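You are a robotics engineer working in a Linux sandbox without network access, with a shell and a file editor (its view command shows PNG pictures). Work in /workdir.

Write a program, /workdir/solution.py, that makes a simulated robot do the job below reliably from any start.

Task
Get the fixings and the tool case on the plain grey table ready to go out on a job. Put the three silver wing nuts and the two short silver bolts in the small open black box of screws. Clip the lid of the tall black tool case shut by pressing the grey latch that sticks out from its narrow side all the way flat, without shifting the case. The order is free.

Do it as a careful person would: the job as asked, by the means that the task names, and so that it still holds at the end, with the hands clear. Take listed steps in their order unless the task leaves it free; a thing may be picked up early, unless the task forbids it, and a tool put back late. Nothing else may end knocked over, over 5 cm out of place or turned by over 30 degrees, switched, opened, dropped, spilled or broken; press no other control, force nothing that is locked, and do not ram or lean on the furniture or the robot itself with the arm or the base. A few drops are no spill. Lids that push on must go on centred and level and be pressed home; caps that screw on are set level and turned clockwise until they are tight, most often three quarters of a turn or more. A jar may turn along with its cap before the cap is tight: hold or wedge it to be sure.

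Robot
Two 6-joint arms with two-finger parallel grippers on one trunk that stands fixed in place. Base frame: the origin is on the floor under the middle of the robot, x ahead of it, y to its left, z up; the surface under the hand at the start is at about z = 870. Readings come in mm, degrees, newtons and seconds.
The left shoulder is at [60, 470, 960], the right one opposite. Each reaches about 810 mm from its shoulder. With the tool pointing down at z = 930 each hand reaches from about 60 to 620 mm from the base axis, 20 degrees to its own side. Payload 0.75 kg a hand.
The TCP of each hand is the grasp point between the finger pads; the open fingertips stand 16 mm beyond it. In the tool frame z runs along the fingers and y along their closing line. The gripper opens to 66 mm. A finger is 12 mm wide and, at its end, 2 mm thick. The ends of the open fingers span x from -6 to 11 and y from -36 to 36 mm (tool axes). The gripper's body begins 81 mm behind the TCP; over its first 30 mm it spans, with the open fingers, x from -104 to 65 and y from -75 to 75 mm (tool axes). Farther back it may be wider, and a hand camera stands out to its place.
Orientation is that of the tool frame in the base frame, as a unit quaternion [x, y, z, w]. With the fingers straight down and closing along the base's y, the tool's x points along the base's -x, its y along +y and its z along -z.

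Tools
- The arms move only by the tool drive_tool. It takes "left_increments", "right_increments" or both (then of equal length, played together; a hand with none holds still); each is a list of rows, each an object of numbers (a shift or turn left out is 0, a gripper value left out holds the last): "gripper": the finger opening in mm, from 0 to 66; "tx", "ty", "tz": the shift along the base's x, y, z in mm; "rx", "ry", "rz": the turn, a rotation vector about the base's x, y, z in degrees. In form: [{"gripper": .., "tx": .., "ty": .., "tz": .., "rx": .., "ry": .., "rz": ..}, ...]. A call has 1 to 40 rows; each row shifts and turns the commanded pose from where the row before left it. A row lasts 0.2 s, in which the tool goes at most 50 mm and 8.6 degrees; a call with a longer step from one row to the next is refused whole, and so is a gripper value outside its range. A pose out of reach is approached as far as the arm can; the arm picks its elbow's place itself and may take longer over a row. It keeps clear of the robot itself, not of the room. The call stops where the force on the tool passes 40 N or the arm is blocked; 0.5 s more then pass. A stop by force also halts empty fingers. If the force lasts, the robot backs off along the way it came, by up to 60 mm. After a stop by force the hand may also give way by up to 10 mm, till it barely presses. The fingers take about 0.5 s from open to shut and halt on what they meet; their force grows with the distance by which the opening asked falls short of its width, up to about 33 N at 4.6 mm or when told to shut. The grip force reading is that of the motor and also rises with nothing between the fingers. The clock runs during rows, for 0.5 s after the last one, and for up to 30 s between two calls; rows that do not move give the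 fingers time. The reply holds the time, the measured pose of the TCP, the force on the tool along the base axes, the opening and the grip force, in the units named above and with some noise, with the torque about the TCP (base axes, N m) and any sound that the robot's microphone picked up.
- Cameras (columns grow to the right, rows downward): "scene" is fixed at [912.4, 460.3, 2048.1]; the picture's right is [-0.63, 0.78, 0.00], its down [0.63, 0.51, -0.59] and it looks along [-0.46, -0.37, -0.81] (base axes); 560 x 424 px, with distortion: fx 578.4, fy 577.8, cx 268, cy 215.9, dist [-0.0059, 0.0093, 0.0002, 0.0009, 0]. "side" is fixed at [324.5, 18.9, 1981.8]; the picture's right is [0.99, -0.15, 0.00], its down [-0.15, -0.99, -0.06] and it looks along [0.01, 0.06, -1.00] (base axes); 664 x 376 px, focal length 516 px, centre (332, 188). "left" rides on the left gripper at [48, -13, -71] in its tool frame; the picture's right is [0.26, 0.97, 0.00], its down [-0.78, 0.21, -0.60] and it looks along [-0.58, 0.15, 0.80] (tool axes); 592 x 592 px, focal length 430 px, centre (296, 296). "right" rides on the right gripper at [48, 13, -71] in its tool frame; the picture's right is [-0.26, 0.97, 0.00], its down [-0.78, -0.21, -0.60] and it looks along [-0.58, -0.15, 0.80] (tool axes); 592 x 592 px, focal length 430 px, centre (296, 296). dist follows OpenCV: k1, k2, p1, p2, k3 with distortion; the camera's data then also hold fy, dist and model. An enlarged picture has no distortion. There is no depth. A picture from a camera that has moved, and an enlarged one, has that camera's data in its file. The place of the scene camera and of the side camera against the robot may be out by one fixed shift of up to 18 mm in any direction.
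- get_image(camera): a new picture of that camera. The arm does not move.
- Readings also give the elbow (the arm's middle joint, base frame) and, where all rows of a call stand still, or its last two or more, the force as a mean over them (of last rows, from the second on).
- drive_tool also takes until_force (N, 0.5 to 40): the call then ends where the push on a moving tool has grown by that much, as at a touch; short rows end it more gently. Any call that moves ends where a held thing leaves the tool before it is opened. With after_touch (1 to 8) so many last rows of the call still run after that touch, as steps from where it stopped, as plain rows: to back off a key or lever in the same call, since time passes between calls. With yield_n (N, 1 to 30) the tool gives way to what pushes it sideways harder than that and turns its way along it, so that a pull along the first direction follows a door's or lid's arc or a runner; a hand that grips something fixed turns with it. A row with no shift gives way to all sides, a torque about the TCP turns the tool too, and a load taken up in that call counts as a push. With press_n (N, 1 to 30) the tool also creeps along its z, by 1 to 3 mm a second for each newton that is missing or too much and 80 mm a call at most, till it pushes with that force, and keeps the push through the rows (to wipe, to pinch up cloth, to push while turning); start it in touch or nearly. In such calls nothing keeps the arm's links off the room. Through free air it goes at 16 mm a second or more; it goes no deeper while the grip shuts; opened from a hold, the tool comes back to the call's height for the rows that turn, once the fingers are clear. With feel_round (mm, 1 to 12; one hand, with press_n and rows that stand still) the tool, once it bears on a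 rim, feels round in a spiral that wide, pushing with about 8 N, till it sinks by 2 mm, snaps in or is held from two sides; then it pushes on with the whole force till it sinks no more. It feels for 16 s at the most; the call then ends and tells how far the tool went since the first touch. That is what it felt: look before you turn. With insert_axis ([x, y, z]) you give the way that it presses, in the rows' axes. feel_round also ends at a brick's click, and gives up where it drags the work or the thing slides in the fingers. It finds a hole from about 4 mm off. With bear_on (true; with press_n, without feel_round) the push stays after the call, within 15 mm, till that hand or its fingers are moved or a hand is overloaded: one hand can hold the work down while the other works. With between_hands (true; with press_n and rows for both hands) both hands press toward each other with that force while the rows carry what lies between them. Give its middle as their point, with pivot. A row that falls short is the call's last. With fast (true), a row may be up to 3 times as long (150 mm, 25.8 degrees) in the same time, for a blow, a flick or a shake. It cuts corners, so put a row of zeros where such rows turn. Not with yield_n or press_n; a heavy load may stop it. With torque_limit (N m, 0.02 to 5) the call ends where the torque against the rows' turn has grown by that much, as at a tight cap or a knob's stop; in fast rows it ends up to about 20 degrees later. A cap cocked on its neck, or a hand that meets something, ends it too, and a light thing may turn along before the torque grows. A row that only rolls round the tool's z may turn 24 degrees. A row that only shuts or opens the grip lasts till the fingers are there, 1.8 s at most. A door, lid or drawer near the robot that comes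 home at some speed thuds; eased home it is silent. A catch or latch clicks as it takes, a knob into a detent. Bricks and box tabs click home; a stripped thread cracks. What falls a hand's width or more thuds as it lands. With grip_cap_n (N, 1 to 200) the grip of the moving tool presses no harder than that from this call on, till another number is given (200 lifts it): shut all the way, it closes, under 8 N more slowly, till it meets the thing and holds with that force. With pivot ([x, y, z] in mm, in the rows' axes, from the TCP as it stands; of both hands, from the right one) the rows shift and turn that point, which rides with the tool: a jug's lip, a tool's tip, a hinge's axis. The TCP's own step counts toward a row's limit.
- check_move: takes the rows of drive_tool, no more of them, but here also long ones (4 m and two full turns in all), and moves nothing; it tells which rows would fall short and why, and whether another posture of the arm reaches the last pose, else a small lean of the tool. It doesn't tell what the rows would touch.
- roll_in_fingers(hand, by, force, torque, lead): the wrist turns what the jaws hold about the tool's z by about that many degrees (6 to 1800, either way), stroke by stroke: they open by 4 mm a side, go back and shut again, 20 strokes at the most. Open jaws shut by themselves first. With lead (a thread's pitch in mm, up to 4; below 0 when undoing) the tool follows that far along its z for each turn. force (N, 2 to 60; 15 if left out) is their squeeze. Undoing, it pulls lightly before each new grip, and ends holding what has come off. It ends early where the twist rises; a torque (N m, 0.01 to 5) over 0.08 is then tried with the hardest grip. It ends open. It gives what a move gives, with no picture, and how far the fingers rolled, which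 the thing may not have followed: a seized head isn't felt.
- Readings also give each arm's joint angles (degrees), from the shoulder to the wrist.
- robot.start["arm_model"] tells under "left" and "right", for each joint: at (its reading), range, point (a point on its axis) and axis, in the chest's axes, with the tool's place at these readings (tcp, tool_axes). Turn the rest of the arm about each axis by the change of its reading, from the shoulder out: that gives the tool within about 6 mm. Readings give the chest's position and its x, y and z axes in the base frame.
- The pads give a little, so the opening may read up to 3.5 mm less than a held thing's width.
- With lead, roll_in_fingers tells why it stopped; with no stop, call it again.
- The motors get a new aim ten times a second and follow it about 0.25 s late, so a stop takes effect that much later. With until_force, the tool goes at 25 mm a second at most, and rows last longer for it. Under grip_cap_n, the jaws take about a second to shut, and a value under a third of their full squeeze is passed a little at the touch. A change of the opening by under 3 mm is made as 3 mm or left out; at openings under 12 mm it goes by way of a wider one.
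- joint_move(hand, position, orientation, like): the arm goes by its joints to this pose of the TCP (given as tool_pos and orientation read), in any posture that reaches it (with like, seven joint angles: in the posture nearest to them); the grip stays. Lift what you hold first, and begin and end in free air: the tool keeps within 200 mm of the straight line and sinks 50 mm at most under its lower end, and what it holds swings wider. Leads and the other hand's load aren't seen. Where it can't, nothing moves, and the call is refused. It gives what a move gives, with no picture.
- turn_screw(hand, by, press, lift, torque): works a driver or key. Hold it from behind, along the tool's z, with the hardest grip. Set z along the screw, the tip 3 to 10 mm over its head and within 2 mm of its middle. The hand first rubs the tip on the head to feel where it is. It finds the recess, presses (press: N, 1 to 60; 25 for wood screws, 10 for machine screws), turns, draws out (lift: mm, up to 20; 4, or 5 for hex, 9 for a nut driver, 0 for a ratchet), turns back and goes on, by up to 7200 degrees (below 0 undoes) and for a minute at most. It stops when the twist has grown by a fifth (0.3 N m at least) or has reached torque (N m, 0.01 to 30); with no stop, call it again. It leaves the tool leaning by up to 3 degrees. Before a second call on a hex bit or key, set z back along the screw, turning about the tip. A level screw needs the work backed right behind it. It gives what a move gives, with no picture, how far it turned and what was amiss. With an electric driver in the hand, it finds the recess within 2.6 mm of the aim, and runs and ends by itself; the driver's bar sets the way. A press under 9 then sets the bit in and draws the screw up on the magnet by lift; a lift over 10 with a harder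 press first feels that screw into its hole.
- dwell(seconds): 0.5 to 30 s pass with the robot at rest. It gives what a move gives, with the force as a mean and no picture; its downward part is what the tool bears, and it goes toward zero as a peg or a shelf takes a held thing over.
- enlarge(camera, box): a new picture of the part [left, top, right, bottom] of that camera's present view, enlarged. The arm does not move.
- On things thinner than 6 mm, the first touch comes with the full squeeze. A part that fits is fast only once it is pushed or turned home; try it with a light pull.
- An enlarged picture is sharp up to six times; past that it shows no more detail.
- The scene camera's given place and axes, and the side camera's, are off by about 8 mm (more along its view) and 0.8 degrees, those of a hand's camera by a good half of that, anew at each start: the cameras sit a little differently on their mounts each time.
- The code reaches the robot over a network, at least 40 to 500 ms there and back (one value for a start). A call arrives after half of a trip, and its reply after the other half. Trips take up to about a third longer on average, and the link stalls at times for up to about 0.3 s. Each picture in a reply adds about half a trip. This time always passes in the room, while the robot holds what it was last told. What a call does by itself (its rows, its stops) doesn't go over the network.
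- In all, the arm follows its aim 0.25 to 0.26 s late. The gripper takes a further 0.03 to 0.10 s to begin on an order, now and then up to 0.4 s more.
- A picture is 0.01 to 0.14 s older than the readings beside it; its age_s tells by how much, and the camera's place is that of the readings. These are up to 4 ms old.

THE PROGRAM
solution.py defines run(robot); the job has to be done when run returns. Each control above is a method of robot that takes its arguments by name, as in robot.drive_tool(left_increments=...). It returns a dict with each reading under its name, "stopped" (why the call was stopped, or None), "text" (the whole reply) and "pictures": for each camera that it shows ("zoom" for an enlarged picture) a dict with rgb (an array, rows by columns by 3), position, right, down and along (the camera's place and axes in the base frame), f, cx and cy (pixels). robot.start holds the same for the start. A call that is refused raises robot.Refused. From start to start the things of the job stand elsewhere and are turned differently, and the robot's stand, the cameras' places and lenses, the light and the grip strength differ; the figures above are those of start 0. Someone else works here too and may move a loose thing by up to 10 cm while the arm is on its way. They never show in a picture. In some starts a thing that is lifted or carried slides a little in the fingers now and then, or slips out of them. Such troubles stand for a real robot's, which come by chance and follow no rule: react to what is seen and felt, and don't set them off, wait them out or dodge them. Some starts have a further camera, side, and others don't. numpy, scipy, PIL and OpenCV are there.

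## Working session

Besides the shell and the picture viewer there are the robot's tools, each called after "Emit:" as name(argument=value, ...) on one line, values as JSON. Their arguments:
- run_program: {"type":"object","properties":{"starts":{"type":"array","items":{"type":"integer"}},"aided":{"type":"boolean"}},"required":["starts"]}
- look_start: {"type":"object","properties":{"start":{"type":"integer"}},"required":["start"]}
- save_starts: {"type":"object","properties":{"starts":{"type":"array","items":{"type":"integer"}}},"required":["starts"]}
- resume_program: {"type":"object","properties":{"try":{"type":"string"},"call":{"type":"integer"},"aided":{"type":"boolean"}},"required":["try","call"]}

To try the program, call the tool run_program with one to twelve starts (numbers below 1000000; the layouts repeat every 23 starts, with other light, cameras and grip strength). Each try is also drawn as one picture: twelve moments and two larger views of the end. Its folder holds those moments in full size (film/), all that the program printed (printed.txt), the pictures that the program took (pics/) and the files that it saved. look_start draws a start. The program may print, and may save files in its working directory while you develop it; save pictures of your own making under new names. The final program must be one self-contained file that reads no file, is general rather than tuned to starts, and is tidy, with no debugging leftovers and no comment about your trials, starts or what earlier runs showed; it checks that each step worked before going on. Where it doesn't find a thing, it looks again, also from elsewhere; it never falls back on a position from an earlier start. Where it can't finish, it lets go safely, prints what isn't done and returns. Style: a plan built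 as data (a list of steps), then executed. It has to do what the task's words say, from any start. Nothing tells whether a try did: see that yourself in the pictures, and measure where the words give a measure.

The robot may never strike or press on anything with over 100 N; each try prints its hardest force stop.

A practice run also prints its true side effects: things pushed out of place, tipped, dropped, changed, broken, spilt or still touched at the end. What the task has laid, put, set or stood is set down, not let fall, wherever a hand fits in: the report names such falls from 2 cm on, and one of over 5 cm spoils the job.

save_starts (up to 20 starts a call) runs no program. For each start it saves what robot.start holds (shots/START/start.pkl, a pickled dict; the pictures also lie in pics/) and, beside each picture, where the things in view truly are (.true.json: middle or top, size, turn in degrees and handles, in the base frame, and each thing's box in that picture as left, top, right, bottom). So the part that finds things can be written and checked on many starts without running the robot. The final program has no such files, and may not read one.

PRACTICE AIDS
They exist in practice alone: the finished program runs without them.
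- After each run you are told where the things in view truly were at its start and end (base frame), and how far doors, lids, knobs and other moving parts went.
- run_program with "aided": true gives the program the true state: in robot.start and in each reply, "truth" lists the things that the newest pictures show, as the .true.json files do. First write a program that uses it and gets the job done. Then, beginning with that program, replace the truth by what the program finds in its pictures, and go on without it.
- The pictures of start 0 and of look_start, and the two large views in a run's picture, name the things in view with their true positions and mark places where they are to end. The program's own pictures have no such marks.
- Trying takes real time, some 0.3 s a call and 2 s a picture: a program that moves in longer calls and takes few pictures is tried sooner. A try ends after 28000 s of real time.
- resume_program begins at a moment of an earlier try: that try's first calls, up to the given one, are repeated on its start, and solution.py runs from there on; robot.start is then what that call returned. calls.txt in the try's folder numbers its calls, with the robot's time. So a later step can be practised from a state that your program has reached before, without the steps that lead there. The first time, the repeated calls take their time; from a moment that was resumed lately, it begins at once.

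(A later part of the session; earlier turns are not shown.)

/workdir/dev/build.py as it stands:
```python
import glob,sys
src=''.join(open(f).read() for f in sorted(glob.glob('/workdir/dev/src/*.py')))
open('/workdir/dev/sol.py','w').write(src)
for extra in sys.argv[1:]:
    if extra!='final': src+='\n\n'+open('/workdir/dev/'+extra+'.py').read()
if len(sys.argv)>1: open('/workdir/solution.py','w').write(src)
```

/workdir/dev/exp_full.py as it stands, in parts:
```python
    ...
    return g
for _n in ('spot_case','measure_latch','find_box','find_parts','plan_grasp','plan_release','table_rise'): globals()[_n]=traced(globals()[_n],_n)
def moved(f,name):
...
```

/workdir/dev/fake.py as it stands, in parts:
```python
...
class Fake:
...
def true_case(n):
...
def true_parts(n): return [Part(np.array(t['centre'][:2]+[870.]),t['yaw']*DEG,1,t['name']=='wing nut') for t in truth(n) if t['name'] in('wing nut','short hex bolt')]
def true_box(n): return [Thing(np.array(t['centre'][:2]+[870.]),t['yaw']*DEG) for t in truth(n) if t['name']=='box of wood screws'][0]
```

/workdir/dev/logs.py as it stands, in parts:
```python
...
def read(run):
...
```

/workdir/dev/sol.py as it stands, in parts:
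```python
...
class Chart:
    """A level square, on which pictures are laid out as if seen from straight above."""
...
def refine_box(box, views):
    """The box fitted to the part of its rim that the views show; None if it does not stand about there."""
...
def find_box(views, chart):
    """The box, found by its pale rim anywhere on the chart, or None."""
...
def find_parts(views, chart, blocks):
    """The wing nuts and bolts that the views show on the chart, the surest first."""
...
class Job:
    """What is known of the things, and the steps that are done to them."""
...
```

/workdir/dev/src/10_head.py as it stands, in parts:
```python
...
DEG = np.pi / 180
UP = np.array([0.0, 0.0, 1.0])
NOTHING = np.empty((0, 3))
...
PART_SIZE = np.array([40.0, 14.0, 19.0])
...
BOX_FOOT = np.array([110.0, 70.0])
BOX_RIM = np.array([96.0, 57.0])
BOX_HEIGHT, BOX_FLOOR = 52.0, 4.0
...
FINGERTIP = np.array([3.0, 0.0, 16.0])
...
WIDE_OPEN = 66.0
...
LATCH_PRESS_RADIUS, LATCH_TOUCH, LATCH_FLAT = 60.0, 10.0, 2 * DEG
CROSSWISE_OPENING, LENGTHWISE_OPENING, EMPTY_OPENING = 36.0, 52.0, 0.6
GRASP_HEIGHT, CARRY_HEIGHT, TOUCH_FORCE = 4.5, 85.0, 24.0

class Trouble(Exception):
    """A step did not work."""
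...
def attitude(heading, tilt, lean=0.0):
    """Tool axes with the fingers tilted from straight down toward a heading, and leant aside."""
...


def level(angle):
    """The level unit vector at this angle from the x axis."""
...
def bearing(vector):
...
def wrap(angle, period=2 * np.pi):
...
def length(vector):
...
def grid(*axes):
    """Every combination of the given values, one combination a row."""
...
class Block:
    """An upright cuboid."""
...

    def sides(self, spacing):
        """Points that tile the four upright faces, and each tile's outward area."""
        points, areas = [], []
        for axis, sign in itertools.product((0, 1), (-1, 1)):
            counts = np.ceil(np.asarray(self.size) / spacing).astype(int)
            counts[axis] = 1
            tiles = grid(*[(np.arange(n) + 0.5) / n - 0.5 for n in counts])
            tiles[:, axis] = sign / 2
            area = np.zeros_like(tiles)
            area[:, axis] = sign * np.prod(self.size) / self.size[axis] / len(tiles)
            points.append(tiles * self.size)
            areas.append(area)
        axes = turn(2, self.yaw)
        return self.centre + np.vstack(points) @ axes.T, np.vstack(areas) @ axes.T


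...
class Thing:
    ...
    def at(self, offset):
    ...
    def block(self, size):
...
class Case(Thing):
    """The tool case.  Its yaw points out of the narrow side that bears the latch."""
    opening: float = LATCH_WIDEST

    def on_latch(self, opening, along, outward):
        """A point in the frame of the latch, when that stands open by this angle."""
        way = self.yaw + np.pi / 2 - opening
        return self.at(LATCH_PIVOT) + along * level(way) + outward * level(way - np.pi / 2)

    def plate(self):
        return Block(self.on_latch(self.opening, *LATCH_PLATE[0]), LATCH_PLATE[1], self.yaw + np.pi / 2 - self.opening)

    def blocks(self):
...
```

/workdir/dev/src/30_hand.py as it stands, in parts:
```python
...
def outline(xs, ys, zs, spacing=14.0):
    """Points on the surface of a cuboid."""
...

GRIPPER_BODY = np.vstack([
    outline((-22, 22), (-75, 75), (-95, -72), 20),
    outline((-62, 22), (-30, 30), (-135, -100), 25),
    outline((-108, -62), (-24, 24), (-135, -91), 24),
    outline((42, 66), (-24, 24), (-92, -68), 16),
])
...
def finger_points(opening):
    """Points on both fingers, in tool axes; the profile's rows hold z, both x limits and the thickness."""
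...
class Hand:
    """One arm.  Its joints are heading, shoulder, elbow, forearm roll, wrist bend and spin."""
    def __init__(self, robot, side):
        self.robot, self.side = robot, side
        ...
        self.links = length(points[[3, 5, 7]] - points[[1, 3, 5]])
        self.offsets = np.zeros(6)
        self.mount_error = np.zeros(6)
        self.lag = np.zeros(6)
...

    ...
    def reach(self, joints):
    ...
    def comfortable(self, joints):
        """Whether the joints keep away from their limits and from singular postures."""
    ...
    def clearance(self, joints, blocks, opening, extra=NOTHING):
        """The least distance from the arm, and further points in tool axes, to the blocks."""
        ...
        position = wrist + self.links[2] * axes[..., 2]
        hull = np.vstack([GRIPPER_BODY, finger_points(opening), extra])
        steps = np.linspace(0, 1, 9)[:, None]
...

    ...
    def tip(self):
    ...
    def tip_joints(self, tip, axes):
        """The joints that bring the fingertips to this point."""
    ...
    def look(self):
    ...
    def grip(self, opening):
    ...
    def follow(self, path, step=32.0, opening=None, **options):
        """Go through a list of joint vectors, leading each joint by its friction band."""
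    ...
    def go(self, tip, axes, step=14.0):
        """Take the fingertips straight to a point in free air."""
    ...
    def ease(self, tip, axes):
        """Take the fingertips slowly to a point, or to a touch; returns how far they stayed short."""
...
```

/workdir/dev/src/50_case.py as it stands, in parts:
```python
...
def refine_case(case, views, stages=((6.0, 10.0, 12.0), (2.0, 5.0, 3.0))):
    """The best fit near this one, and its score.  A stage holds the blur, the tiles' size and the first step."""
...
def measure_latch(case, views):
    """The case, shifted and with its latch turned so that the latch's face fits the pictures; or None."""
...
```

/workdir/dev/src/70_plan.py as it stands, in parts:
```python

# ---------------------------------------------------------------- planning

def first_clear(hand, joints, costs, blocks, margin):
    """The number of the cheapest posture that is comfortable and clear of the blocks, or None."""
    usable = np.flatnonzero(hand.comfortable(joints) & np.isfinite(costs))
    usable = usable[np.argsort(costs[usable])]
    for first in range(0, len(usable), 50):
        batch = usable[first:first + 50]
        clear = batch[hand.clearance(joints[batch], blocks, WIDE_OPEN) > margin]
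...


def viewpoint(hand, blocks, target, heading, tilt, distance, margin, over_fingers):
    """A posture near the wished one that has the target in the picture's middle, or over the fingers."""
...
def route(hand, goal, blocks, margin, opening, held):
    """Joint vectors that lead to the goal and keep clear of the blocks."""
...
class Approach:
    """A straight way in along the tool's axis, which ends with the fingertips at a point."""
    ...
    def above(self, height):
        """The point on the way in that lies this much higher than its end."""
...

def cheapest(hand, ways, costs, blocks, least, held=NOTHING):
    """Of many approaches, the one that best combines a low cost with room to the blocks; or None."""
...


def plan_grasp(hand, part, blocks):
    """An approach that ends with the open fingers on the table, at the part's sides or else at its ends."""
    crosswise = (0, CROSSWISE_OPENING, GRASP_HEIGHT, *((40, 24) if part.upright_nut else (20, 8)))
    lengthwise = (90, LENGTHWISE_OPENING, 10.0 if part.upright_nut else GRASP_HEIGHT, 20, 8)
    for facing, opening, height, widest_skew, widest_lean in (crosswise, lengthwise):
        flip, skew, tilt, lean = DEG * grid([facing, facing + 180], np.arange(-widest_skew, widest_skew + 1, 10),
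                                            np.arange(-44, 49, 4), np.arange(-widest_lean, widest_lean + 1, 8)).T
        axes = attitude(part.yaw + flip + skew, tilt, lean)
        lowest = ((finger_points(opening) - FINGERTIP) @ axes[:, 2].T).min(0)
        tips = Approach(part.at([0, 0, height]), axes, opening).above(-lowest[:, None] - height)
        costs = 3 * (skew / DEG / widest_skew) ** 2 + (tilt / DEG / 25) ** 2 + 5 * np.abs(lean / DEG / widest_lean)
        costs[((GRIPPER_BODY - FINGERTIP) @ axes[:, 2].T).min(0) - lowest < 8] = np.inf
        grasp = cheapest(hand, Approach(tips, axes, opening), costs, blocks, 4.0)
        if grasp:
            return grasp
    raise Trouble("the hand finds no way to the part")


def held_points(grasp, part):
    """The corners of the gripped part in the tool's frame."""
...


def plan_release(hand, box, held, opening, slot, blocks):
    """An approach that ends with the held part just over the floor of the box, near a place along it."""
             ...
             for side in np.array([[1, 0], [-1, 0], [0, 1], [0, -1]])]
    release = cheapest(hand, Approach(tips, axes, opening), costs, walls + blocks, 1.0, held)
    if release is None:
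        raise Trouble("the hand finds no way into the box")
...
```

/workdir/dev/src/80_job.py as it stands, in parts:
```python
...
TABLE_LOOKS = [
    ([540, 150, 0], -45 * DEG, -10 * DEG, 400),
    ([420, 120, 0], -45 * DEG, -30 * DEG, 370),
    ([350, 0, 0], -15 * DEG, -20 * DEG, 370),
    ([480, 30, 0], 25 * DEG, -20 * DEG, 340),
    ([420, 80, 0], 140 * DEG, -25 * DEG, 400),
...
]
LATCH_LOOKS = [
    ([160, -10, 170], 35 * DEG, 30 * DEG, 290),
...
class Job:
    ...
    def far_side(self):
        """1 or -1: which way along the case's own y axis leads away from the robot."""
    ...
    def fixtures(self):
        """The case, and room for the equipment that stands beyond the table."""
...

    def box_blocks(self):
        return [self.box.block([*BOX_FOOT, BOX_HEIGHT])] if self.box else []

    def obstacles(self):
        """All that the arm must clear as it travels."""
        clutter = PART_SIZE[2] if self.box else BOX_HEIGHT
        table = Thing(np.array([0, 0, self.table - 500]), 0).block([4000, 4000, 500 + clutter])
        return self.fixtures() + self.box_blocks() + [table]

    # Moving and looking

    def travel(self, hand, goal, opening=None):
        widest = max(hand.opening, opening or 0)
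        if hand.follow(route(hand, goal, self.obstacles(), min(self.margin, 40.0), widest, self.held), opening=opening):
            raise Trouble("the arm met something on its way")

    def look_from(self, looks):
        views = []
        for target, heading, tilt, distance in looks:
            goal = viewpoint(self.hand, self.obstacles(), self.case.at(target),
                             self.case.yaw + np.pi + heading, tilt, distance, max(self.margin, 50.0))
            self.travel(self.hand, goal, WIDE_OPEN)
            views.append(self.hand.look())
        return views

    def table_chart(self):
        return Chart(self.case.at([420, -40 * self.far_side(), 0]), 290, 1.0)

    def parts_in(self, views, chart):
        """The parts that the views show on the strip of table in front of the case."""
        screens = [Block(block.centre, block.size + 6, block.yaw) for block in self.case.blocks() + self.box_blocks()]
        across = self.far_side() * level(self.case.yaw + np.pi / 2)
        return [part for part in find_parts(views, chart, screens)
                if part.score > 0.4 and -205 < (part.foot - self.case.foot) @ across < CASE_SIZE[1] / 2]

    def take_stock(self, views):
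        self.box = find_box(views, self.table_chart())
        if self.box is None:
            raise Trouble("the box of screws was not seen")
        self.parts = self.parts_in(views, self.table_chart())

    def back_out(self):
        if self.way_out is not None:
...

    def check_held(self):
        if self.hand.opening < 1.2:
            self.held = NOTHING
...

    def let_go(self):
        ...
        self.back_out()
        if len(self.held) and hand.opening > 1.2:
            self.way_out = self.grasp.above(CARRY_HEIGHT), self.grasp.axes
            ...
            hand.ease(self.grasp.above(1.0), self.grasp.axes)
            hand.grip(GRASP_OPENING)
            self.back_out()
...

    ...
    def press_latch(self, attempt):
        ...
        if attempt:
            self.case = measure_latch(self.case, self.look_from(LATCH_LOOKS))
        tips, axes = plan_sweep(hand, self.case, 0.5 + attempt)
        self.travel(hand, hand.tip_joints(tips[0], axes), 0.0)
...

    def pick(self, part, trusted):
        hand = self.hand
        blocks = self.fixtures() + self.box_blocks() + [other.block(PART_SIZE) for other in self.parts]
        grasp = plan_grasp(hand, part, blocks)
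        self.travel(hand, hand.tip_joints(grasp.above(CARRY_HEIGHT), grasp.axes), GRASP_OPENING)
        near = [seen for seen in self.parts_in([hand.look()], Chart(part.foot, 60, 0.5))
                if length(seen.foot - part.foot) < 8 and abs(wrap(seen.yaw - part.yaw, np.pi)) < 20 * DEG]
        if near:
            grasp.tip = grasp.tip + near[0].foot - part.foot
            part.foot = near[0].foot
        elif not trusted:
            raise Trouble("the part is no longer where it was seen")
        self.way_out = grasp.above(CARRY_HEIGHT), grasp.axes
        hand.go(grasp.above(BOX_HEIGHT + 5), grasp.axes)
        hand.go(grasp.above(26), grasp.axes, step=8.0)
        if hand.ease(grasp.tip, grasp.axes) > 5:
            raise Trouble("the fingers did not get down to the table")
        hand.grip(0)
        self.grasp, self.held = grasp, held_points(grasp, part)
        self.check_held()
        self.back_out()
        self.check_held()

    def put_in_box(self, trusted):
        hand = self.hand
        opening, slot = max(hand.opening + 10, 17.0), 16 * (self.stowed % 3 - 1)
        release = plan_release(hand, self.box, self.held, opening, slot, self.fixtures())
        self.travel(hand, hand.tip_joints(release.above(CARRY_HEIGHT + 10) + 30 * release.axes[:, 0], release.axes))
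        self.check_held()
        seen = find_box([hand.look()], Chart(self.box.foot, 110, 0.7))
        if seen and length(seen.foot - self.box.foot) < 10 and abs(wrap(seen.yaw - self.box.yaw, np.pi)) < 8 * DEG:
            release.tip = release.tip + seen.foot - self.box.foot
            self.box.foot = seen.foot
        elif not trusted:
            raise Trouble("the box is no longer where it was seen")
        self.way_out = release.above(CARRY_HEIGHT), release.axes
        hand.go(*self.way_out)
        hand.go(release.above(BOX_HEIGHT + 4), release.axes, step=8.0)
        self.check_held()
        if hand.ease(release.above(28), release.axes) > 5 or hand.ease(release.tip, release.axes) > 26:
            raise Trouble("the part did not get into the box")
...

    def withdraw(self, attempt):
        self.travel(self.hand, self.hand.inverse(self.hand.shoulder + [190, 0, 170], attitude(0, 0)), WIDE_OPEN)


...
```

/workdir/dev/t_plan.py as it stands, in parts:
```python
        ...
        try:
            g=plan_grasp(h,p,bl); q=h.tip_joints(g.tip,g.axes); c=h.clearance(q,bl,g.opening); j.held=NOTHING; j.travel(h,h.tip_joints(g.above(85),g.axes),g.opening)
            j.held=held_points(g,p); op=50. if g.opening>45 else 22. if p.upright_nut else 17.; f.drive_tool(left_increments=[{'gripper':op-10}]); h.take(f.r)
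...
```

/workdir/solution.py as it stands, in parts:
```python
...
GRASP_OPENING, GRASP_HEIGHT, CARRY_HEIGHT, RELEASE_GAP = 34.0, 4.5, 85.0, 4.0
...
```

View /workdir/view/a.png

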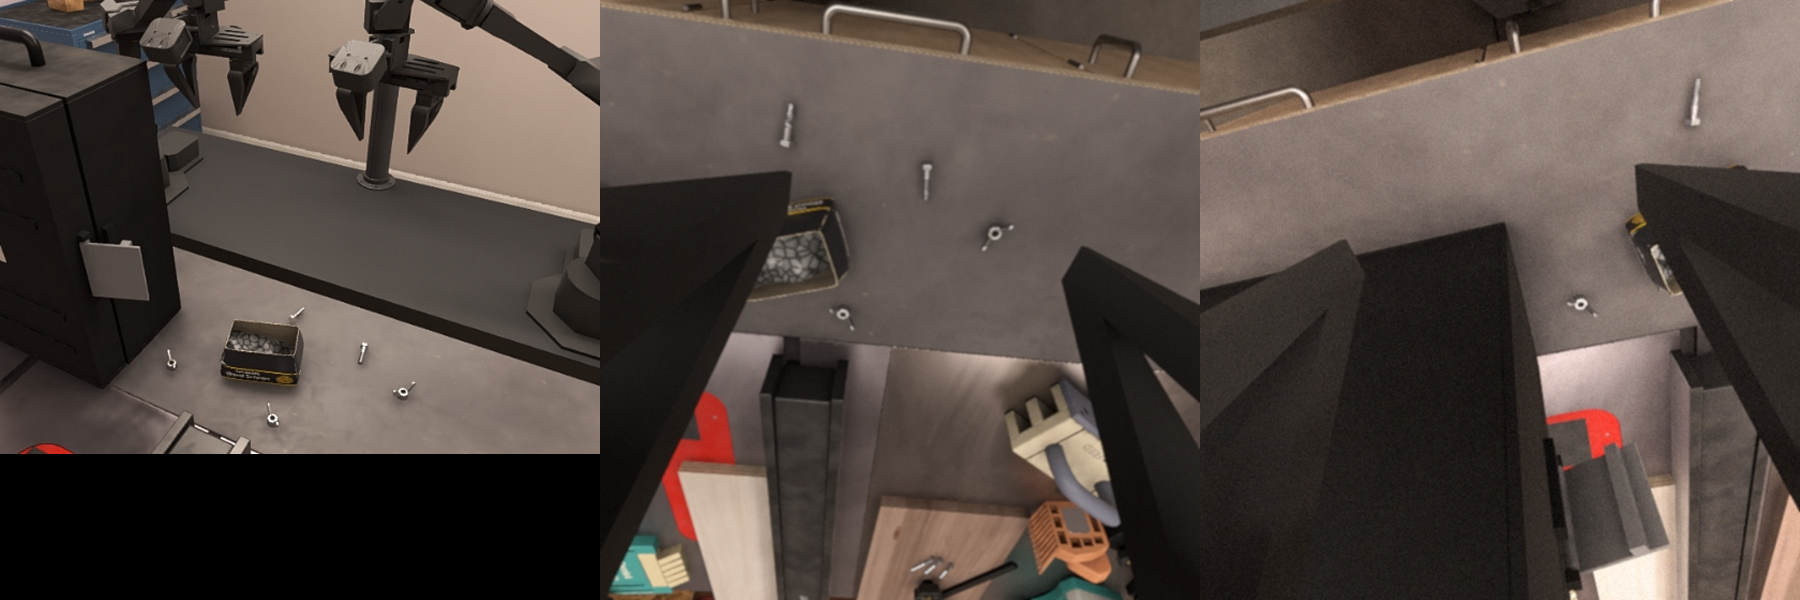

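```bash
cd /workdir/dev; cat > ed.py <<'E'
def sub(f,a,b,n=1):
    s=open('/workdir/dev/src/'+f).read(); assert s.count(a)>=1,(f,a); open('/workdir/dev/src/'+f,'w').write(s.replace(a,b,n))
def between(f,a,b,new):
    s=open('/workdir/dev/src/'+f).read(); i=s.index(a); j=s.index(b,i) if b else len(s); open('/workdir/dev/src/'+f,'w').write(s[:i]+new+s[j:])
E
python3 - <<'E'
from ed import *
sub('30_hand.py','outline((-22, 22), (-75, 75), (-95, -72), 20)','outline((-22, 22), (-75, 75), (-98, -78), 20)')
between('70_plan.py','def plan_grasp','def held_points','''def plan_grasp(hand, part, blocks):
    """An approach that ends with the open fingers at the part's sides, or else at its ends."""
    for facing, opening, height, gap, widest_skew, widest_lean in NUT_GRASPS if part.upright_nut else BAR_GRASPS:
        flip, skew, tilt, lean = grid([facing, facing + 180], np.linspace(-widest_skew, widest_skew, 9),
                                      np.arange(-45, 49, 3), np.linspace(-widest_lean, widest_lean, 7)).T
        axes = attitude(part.yaw + (flip + skew) * DEG, tilt * DEG, lean * DEG)
        lowest = ((finger_points(opening) - FINGERTIP) @ axes[:, 2].T).min(0)
        tips = Approach(part.at([0, 0, height]), axes, opening).above(gap - lowest[:, None] - height)
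        costs = 3 * (skew / widest_skew) ** 2 + (tilt / 25) ** 2 + 5 * np.abs(lean / widest_lean)
        costs[((GRIPPER_BODY - FINGERTIP) @ axes[:, 2].T).min(0) - lowest < 8] = np.inf
        grasp = cheapest(hand, Approach(tips, axes, opening), costs, blocks, 3.0)
        if grasp:
            return grasp
    raise Trouble("the hand finds no way to the part")


''')
sub('70_plan.py','''# ---------------------------------------------------------------- planning
''','''# ---------------------------------------------------------------- planning

# Kinds of grasp, the best first: the fingers' turn from the part's long way (degrees), their opening, the
# height at which they cross the part, their gap to the table, and the widest skew and lean (degrees).
NUT_GRASPS = [(0, 36.0, 4.5, 0.0, 40, 24), (90, 52.0, 13.0, 6.0, 20, 9)]
BAR_GRASPS = [(0, 32.0, 3.5, 0.0, 20, 9), (90, 52.0, 3.5, 0.0, 16, 3)]

''')
sub('10_head.py','CROSSWISE_OPENING, LENGTHWISE_OPENING, EMPTY_OPENING = 36.0, 52.0, 0.6\nGRASP_HEIGHT, CARRY_HEIGHT, TOUCH_FORCE = 4.5, 85.0, 24.0','EMPTY_OPENING, CARRY_HEIGHT, TOUCH_FORCE = 0.6, 85.0, 24.0')
between('80_job.py','    def box_blocks','    def back_out','''    def box_blocks(self):
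        return [self.box.block([*BOX_FOOT, BOX_HEIGHT / 2]), self.box.block([*BOX_RIM + 6, BOX_HEIGHT])]

    def obstacles(self):
        """All that the arm must clear as it travels; the box may stand anywhere on the table."""
        return self.fixtures() + [Block(self.table * UP, np.array([4000, 4000, 2 * BOX_HEIGHT]))]

    # Moving and looking

    def travel(self, hand, goal, opening=None):
        widest = max(hand.opening, opening or 0)
        if hand.follow(route(hand, goal, self.obstacles(), min(self.margin, 40.0), widest, self.held), opening=opening):
            raise Trouble("the arm met something on its way")

    def look_from(self, looks, origin=None):
        views, laden = [], len(self.held) > 0
        for target, heading, tilt, distance in looks:
            goal = viewpoint(self.hand, self.obstacles(), (origin or self.case).at(target),
                             self.case.yaw + np.pi + heading, tilt, distance, max(self.margin, 40.0), laden)
            self.travel(self.hand, goal, None if laden else WIDE_OPEN)
            views.append(self.hand.look())
        return views

    def table_chart(self):
        return Chart(self.case.at([420, -40 * self.far_side(), 0]), 290, 1.0)

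    def parts_in(self, views, chart):
        """The parts that the views show on the strip of table in front of the case."""
        screens = [Block(block.centre, block.size + 6, block.yaw) for block in self.case.blocks() + self.box_blocks()]
        across = self.far_side() * level(self.case.yaw + np.pi / 2)
        return [part for part in find_parts(views, chart, screens)
                if part.score > 0.4 and -205 < (part.foot - self.case.foot) @ across < (95 if part.upright_nut else 68)]

    def locate_box(self, views):
        box = find_box(views, self.table_chart())
        if box is None:
            raise Trouble("the box of screws was not seen")
        self.box = box

    def take_stock(self, views):
        self.locate_box(views)
        self.parts = sorted(self.parts_in(views, self.table_chart()), key=lambda part: -part.score)

    def gauge_latch(self):
        views = self.look_from(LATCH_LOOKS)
        self.case = measure_latch(self.case, views) or refine_case(self.case, views)[0]

''')
sub('80_job.py','''LATCH_LOOKS = [''','''BOX_LOOKS = [([0, 0, 30], heading * DEG, 0 * DEG, 330) for heading in (-50, 40, 130)]
LATCH_LOOKS = [''')
sub('80_job.py','if self.hand.opening < 1.2:','if self.hand.opening < EMPTY_OPENING:')
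sub('80_job.py','if len(self.held) and hand.opening > 1.2:','if len(self.held) and hand.opening > EMPTY_OPENING:')
sub('80_job.py','hand.grip(GRASP_OPENING)','hand.grip(self.grasp.opening)')
sub('80_job.py','''            self.case = measure_latch(self.case, self.look_from(LATCH_LOOKS))
        tips''','''            self.gauge_latch()
        tips''')
sub('80_job.py','''        self.case = measure_latch(self.case, self.look_from(LATCH_LOOKS))
        if self''','''        self.gauge_latch()
        if self''')
between('80_job.py','    def pick','    def withdraw','''    def pick(self, part, trusted):
        hand = self.hand
        blocks = self.fixtures() + self.box_blocks() + [other.block(PART_SIZE) for other in self.parts]
        grasp = plan_grasp(hand, part, blocks)
        self.travel(hand, hand.tip_joints(grasp.above(CARRY_HEIGHT), grasp.axes), grasp.opening)
        near = [seen for seen in self.parts_in([hand.look()], Chart(part.foot, 60, 0.5))
                if length(seen.foot - part.foot) < 8 and abs(wrap(seen.yaw - part.yaw, np.pi)) < 20 * DEG]
        if near:
            grasp.tip = grasp.tip + near[0].foot - part.foot
            part.foot = near[0].foot
        elif not trusted:
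            raise Trouble("the part is no longer where it was seen")
        self.way_out = grasp.above(CARRY_HEIGHT), grasp.axes
        hand.go(grasp.above(BOX_HEIGHT + 5), grasp.axes)
        hand.go(grasp.above(26), grasp.axes, step=8.0)
        if hand.ease(grasp.tip, grasp.axes) > 5:
            raise Trouble("the fingers did not get down to the table")
        rise = (grasp.opening - HUB_OPENING) / 2 * abs(grasp.axes[2, 1])
        if rise > 1.5:
            hand.grip(HUB_OPENING)
            grasp.tip = grasp.tip - rise * UP
            hand.ease(grasp.tip, grasp.axes)
        hand.grip(0)
        self.grasp, self.held = grasp, held_points(grasp, part)
        self.check_held()
        self.back_out()
        self.check_held()

    def carry_to_box(self, opening):
        """Bring the part over the box, and see that this still stands there; returns the way in."""
        hand = self.hand
        for _ in range(3):
            release = plan_release(hand, self.box, self.held, opening, 16 * (self.stowed % 3 - 1), self.fixtures())
            self.travel(hand, hand.tip_joints(release.above(CARRY_HEIGHT), release.axes))
            self.check_held()
            seen = refine_box(self.box, [hand.look()])
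            if seen:
                release.tip = release.tip + seen.foot - self.box.foot
                return release
            self.locate_box(self.look_from(BOX_LOOKS, self.box))
        raise Trouble("the box was not seen under the hand")

    def put_in_box(self):
        hand = self.hand
        release = self.carry_to_box(max(hand.opening + 10, 17.0))
        self.way_out = release.above(CARRY_HEIGHT), release.axes
        hand.go(release.above(BOX_HEIGHT + 14), release.axes, step=8.0)
        hand.go(release.above(BOX_HEIGHT), release.axes, step=8.0)
        self.check_held()
        if hand.ease(release.above(28), release.axes) > 5 or hand.ease(release.tip, release.axes) > 26:
            raise Trouble("the part did not get into the box")
        hand.grip(release.opening)
        self.held = NOTHING
        self.stowed += 1
        self.back_out()

    def stow_part(self, attempt):
        fresh = attempt > 0 or not self.parts
        if fresh:
            self.take_stock(self.look_from(TABLE_LOOKS))
        if not self.parts:
            raise Trouble("no more wing nuts or bolts were seen on the table")
        self.pick(self.parts.pop(attempt // 2 % len(self.parts)), fresh)
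        self.put_in_box()

    def check_table(self, attempt):
        self.take_stock(self.look_from(TABLE_LOOKS))
        if self.parts:
            self.pick(self.parts.pop(attempt // 2 % len(self.parts)), True)
            self.put_in_box()
            raise Trouble("a part was still on the table")

''')
sub('80_job.py','''        rise = (grasp.opening - HUB_OPENING) / 2 * abs(grasp.axes[2, 1])
        if rise > 1.5:''','''        rise = (grasp.opening - HUB_OPENING) / 2 * abs(grasp.axes[2, 1])
        if 1.5 < rise and grasp.opening < PART_SIZE[0]:''')
sub('10_head.py','EMPTY_OPENING, CARRY_HEIGHT, TOUCH_FORCE = 0.6, 85.0, 24.0','EMPTY_OPENING, HUB_OPENING, CARRY_HEIGHT, TOUCH_FORCE = 0.6, 17.0, 85.0, 24.0')
E
sed -i "s/'find_box',/'find_box','refine_box',/" exp_full.py; python3 build.py; python3 t_plan.py
```

```text
0 3s | rel 5/6/-15 5/5/0 5/5/16 5/5/-16 5/5/0
1 2s | rel 6/5/-16 5/5/-1 6/5/16 5/5/-17 5/5/0
2 3s | rel 5/5/-15 5/5/0 4/5/15 5/5/-16 5/5/0
3 2s [0 h  50 t -6 l-16 sk2 c26 r535] [2 FAIL the hand finds no way to the part] | rel 5/5/-13 5/6/2 5/5/-14 5/6/2
4 2s | rel 5/7/-13 5/5/5 4/5/20 5/6/-13 5/5/4
5 3s | rel 4/6/-15 5/5/0 5/5/16 5/5/-16 5/5/0
6 3s | rel 5/5/-15 5/5/-1 6/5/14 5/5/-17 5/5/-1
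7 3s [2 h -31 t 27 l -8 sk6 c11 r576] | rel 5/5/-15 6/5/0 5/5/14 5/5/-16 5/5/0
8 2s [2 h-200 t-27 l  0 sk-30 c22 r550] | rel 4/5/-16 5/5/-1 5/5/12 5/5/-17 5/5/-2
9 3s | rel 5/8/-13 4/7/3 4/5/20 4/7/-13 5/7/3
10 2s | rel 5/5/-15 5/5/2 5/5/16 4/6/-15 5/5/1
11 3s | rel 6/5/-16 5/6/-2 5/5/15 5/5/-17 4/6/-2
12 2s [2 h-120 t  3 l 24 sk11 c20 r571] | rel 5/6/-14 5/5/1 5/5/18 5/5/-14 5/5/2
13 3s | rel 5/5/-16 5/5/0 5/5/16 5/5/-16 6/5/0
14 3s [0 h-227 t-36 l  0 sk20 c11 r412] [2 h-252 t -3 l  0 sk10 c10 r522] | rel 5/5/-15 4/5/-0 4/5/16 5/5/-16 5/5/0
15 3s [1 h -91 t  3 l 16 sk1 c10 r529] | rel 4/5/-16 7/5/-1 5/5/13 5/5/-17 5/6/-2
16 2s [1 h-120 t -9 l 24 sk-14 c11 r529] [2 h-179 t-15 l  0 sk10 c8 r572] | rel 6/5/-16 6/5/2 5/5/17 6/5/-15 6/5/1
17 3s | rel 5/5/-15 5/5/0 5/5/14 5/5/-16 5/5/-1
18 3s [2 h  28 t 15 l-24 sk-17 c19 r571] | rel 4/5/-16 6/5/0 5/5/11 5/5/-17 5/5/-2
19 5s | rel 3/13/-6 3/13/-6 1/13/13 3/14/-16 3/14/-0
20 7s [1 h  87 t  0 l -8 sk0 c18 r524] [2 h -17 t 18 l  0 sk0 c12 r536] | rel 3/5/-15 3/5/0 4/13/16 4/14/-16 4/14/0
21 2s [2 h  47 t  9 l-24 sk-14 c18 r541] | rel 5/5/-16 5/6/-1 6/5/14 5/5/-16 5/5/0
22 3s [2 h -47 t 42 l  0 sk-30 c7 r484] | rel 5/6/-15 6/5/0 6/5/16 5/5/-16 5/5/0
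```

```bash
cd /workdir/dev; python3 - <<'E'
from ed import *
sub('30_hand.py','outline((42, 66), (-24, 24), (-92, -68), 16)','outline((42, 65), (-25, 0), (-92, -68), 13)')
sub('30_hand.py','GRIPPER_BODY = np.vstack([','# The left gripper\'s rail, motor and cameras, in tool axes; the right one is its mirror image.\nGRIPPER_BODY = np.vstack([')
sub('30_hand.py','''        self.offsets = np.zeros(6)
''','''        self.body = GRIPPER_BODY * [1, np.sign(self.shoulder[1]), 1]
        self.offsets = np.zeros(6)
''')
sub('30_hand.py','hull = np.vstack([GRIPPER_BODY,','hull = np.vstack([self.body,')
sub('70_plan.py','costs[((GRIPPER_BODY -','costs[((hand.body -')
E
python3 build.py; python3 t_plan.py 3 22 16 14; cat > t_one.py <<'E'
from fake import *
np.set_printoptions(precision=0,suppress=True,linewidth=200)
n=3
f=Fake(n); j=Job(f); j.hand=h=Hand(f,'left'); j.case=true_case(n); j.box=true_box(n); P=true_parts(n); j.case.opening=0.; p=P[2]
bl=j.fixtures()+j.box_blocks()
hd,tilt,lean=DEG*grid(np.arange(-180,180,5),np.arange(-48,61,3),np.arange(-12,13,3)).T
axes=attitude(hd,tilt,lean)
for opening in (52,):
    lowest=((finger_points(opening)-FINGERTIP)@axes[:,2].T).min(0)
    W=Approach(p.at([0,0,13]),axes,opening); W.tip=W.above(6-lowest[:,None]-13)
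    q=np.array([h.tip_joints(W.above(z),axes) for z in (0,32,85)]); r=h.reach(q).max(0); body=((h.body-FINGERTIP)@axes[:,2].T).min(0)-lowest
    sol.LONGEST_REACH=600
    ok=np.flatnonzero(h.comfortable(q).all(0)&(body>6)); c=np.concatenate([h.clearance(q[:,b],bl,opening).min(0) for b in np.array_split(ok,20)])
    for R in (586,590,593,600):
      for L in (4,10):
        m=(r[ok]<R)&(np.abs(lean[ok])<L*DEG); 
        i=np.flatnonzero(m)[c[m].argmax()]; k=ok[i]
        print(opening,R,L,'clear %.0f h%.0f t%.0f l%.0f skew %.0f reach %.0f body %.0f'%(c[i],hd[k]/DEG,tilt[k]/DEG,lean[k]/DEG,wrap(bearing(axes[k][:,1])-np.pi/2-p.yaw,np.pi)/DEG,r[k],body[k]),[[int(h.clearance(qq[k],[b],opening)) for b in bl] for qq in q])
E
python3 t_one.py
```

```text
clear 26 cost 3.5 reach 539 200 clear 5 cost 2.0 reach 561 400 
clear 38 cost 0.2 reach 458 200 clear 5 cost 1.1 reach 540 600 

clear 42 cost 0.1 reach 473 200 clear 5 cost 1.5 reach 553 600 
clear 45 cost 0.0 reach 536 200 clear 5 cost 1.0 reach 539 600 
3 2s [0 h  50 t -6 l-16 sk2 c26 r535] [2 FAIL the hand finds no way to the part] | rel 5/5/-13 5/6/2 5/5/-14 5/6/2
clear 54 cost 0.1 reach 368 200 clear 5 cost 0.3 reach 537 800 
clear 28 cost 0.2 reach 481 200 clear 6 cost 0.1 reach 529 200 
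clear 7 cost 4.6 reach 484 400 clear 6 cost 0.3 reach 540 200 
clear 33 cost 0.1 reach 410 200 clear 5 cost 0.1 reach 514 600 
clear 41 cost 0.1 reach 464 200 clear 5 cost 0.1 reach 523 800 
22 2s [2 h -47 t 42 l  0 sk-30 c7 r484] | rel 5/6/-15 6/5/0 6/5/16 5/5/-16 5/5/0
clear 24 cost 0.5 reach 483 200 clear 6 cost 1.4 reach 573 400 
clear 11 cost 5.4 reach 529 400 clear 6 cost 0.7 reach 551 400 
clear 8 cost 2.5 reach 584 200 clear 5 cost 0.7 reach 537 600 
clear 19 cost 0.4 reach 488 200 clear 6 cost 0.9 reach 552 400 
clear 24 cost 0.4 reach 481 200 clear 6 cost 0.5 reach 544 400 
16 2s [1 h-120 t -9 l 24 sk-14 c11 r529] [2 h-179 t-15 l  0 sk10 c8 r572] | rel 6/5/-16 6/5/2 5/5/17 6/5/-15 6/5/1
clear 11 cost 3.0 reach 412 400 clear 5 cost 3.1 reach 567 800 
clear 26 cost 0.3 reach 538 200 clear 4 cost 2.0 reach 585 1000 
clear 10 cost 0.7 reach 545 200 clear 4 cost 2.2 reach 586 800 
clear 82 cost 0.1 reach 415 200 clear 5 cost 2.0 reach 585 600 
clear 52 cost 0.1 reach 466 200 clear 5 cost 2.0 reach 585 800 
14 3s [0 h-227 t-36 l  0 sk20 c11 r412] [2 h-252 t -3 l  0 sk10 c10 r522] | rel 5/5/-15 4/5/-0 4/5/16 5/5/-16 5/5/0
52 586 4 clear 2 h-35 t36 l-3 skew -83 reach 585 body 35 [[9, 231, 2, 62, 99, 16, 2], [21, 210, 13, 82, 124, 32, 13], [45, 186, 42, 120, 157, 67, 42]]
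52 586 10 clear 2 h-35 t36 l-3 skew -83 reach 585 body 35 [[9, 231, 2, 62, 99, 16, 2], [21, 210, 13, 82, 124, 32, 13], [45, 186, 42, 120, 157, 67, 42]]
52 590 4 clear 3 h-30 t36 l0 skew -80 reach 586 body 35 [[8, 234, 7, 62, 94, 15, 2], [19, 213, 19, 82, 124, 30, 11], [41, 190, 43, 119, 158, 65, 40]]
52 590 10 clear 5 h135 t-33 l9 skew 90 reach 586 body 32 [[14, 259, 42, 61, 103, 18, 4], [24, 250, 41, 80, 122, 37, 19], [50, 240, 66, 117, 153, 73, 48]]
52 593 4 clear 3 h-30 t36 l-3 skew -78 reach 591 body 35 [[3, 230, 2, 64, 99, 17, 3], [13, 208, 12, 85, 127, 32, 14], [34, 181, 39, 124, 162, 67, 43]]
52 593 10 clear 5 h140 t-33 l9 skew -85 reach 592 body 32 [[7, 254, 41, 63, 105, 22, 5], [15, 243, 39, 82, 124, 37, 19], [40, 236, 62, 121, 157, 73, 49]]
52 600 4 clear 4 h-30 t30 l3 skew -82 reach 600 body 46 [[9, 234, 5, 59, 78, 18, 3], [20, 212, 16, 75, 107, 32, 14], [38, 186, 34, 106, 142, 65, 41]]
52 600 10 clear 6 h140 t-30 l6 skew -87 reach 599 body 40 [[8, 248, 41, 61, 103, 22, 6], [17, 237, 39, 78, 120, 37, 19], [34, 228, 55, 111, 147, 71, 48]]
```

```bash
cd /workdir/dev; python3 - <<'E'
from ed import *
between('70_plan.py','def cheapest','def held_points','''def cheapest(hand, ways, costs, blocks, held=NOTHING):
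    """Of many approaches, the one that best combines a low cost with room to the blocks."""
    joints = np.array([hand.tip_joints(ways.above(height), ways.axes) for height in (0.0, 32.0, CARRY_HEIGHT)])
    costs = costs + np.maximum(hand.reach(joints).max(0) - 540, 0) / 25 + length(joints[-1] - hand.joints) / 10
    usable = np.flatnonzero(hand.comfortable(joints).all(0) & np.isfinite(costs))
    usable = usable[np.argsort(costs[usable])]
    best = Approach(ways.tip[0], ways.axes[0], ways.opening)
    for first in range(0, len(usable), 200):
        batch = usable[first:first + 200]
        if costs[batch[0]] + 4 > best.cost:
            break
        clear = hand.clearance(joints[:, batch], blocks, ways.opening, held).min(0)
        totals = np.where(clear > 1, costs[batch] + 30 / np.clip(clear - 0.5, 0.5, 25), np.inf)
        if totals.min() < best.cost:
            number = batch[totals.argmin()]
            best = Approach(ways.tip[number], ways.axes[number], ways.opening, totals.min())
    return best


def plan_grasp(hand, part, blocks):
    """An approach that ends with the open fingers at the part's sides, or else at its ends."""
    grasps = []
    for cost, facing, opening, height, gap, widest_skew, widest_lean in NUT_GRASPS if part.upright_nut else BAR_GRASPS:
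        flip, skew, tilt, lean = grid([facing, facing + 180], np.linspace(-widest_skew, widest_skew, 9),
                                      np.arange(-45, 49, 3), np.linspace(-widest_lean, widest_lean, 7)).T
        axes = attitude(part.yaw + (flip + skew) * DEG, tilt * DEG, lean * DEG)
        lowest = ((finger_points(opening) - FINGERTIP) @ axes[:, 2].T).min(0)
        tips = Approach(part.at([0, 0, height]), axes, opening).above(gap - lowest[:, None] - height)
        costs = cost + 3 * (skew / widest_skew) ** 2 + (tilt / 25) ** 2 + 5 * np.abs(lean / widest_lean)
        costs[((hand.body - FINGERTIP) @ axes[:, 2].T).min(0) - lowest < 8] = np.inf
        grasps.append(cheapest(hand, Approach(tips, axes, opening), costs, blocks))
    grasp = min(grasps, key=lambda way: way.cost)
    if np.isinf(grasp.cost):
        raise Trouble("the hand finds no way to the part")
    return grasp


''')
sub('70_plan.py','''    opening: float

''','''    opening: float
    cost: float = np.inf

''')
sub('70_plan.py','''walls + blocks, 1.0, held)
    if release is None:''','''walls + blocks, held)
    if np.isinf(release.cost):''')
between('70_plan.py','# Kinds of grasp','def first_clear','''# Kinds of grasp: their cost, the fingers' turn from the part's long way (degrees), their opening, the
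# height at which they cross the part, their gap to the table, and the widest skew and lean (degrees).
NUT_GRASPS = [(0, 0, 36.0, 4.5, 0.0, 40, 24), (10, 90, 50.0, 13.0, 6.0, 20, 9)]
BAR_GRASPS = [(0, 0, 32.0, 3.5, 0.0, 20, 9), (10, 90, 50.0, 3.5, 0.0, 16, 3)]


''')
sub('10_head.py','''    def sides(self, spacing):''','''    def grown(self, margin):
        return Block(self.centre, self.size + 2 * margin, self.yaw)

    def sides(self, spacing):''')
sub('80_job.py','''screens = [Block(block.centre, block.size + 6, block.yaw) for block in''','''screens = [block.grown(3) for block in''')
sub('80_job.py','''        blocks = self.fixtures() + self.box_blocks() + [other.block(PART_SIZE) for other in self.parts]
        grasp = plan_grasp(hand, part, blocks)''','''        loose = self.box_blocks() + [other.block(PART_SIZE) for other in self.parts]
        grasp = plan_grasp(hand, part, loose + [block.grown(3) for block in self.fixtures()])''')
sub('../t_plan.py','g=plan_grasp(h,p,bl)','g=plan_grasp(h,p,[b.grown(3) for b in bl[:5]]+bl[5:])')
E
python3 build.py; python3 t_plan.py; python3 build.py devtail exp_full
```

```text
0 4s | rel 5/5/-16 5/5/0 5/5/16 5/5/-16 5/5/0
1 3s | rel 6/5/-16 5/5/-1 6/5/16 5/5/-17 5/5/0
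2 4s | rel 5/5/-15 5/5/0 4/5/15 5/5/-16 5/5/0
3 4s [0 h  48 t  0 l -8 sk0 c21 r564] [2 h -28 t 39 l  3 sk-78 c2 r582] | rel 5/5/-14 5/6/2 7/5/2 5/5/-14 5/6/2
4 3s | rel 5/7/-13 4/5/4 4/5/20 5/6/-13 5/5/4
5 4s | rel 4/6/-15 5/5/0 5/5/16 5/5/-16 5/5/0
6 4s | rel 5/5/-15 5/5/-1 5/5/13 5/5/-17 5/5/-1
7 3s [2 h -67 t 39 l  0 sk-30 c11 r548] | rel 5/5/-15 6/5/0 6/5/14 5/5/-16 4/6/-1
8 3s [2 h-200 t-30 l  0 sk-30 c20 r541] | rel 4/5/-16 5/5/-1 5/5/12 5/5/-17 5/5/-2
9 3s | rel 5/8/-13 4/7/3 4/5/20 4/7/-13 5/7/3
10 3s [4 h-165 t-15 l  0 sk5 c11 r482] | rel 5/5/-15 5/5/2 5/5/16 4/6/-15 5/5/1
11 3s [3 h  -8 t  9 l  0 sk0 c12 r417] | rel 6/5/-16 5/6/-2 5/5/15 6/5/-16 5/6/-2
12 3s [2 h-120 t  3 l 24 sk11 c20 r571] | rel 5/6/-14 5/5/1 5/5/18 5/5/-14 5/5/2
13 3s | rel 6/5/-16 5/5/0 5/5/16 5/5/-16 6/5/0
14 4s [0 h-227 t-36 l  0 sk20 c11 r412] [2 h-252 t -6 l  0 sk10 c10 r512] | rel 5/5/-15 4/5/-0 4/5/15 5/5/-16 5/5/0
15 3s [1 h -91 t  3 l 16 sk1 c10 r529] | rel 4/5/-16 7/5/-1 5/5/13 5/5/-17 5/6/-2
16 4s [1 h-121 t-12 l 24 sk-15 c11 r531] [2 h-179 t-15 l  0 sk10 c8 r572] | rel 6/5/-16 5/5/2 5/5/17 6/5/-15 6/5/1
17 3s | rel 5/5/-15 5/5/0 5/5/14 5/5/-16 5/5/-1
18 4s [2 h  18 t 24 l-16 sk-27 c23 r583] | rel 4/5/-16 6/5/0 5/5/11 5/5/-17 5/5/-2
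19 5s | rel 3/13/-6 3/13/-6 2/13/16 3/14/-16 3/14/-0
20 6s [1 h  87 t  0 l -8 sk0 c18 r524] [2 h -17 t 21 l  0 sk0 c11 r525] | rel 3/5/-15 3/5/0 4/13/16 4/14/-16 4/14/0
21 3s [2 h  47 t  9 l-24 sk-14 c18 r541] | rel 5/5/-16 5/6/-1 6/5/14 5/5/-16 5/5/0
22 4s [2 h -37 t 24 l-24 sk-20 c14 r524] | rel 5/6/-15 6/5/0 5/5/16 5/5/-16 5/5/0
```

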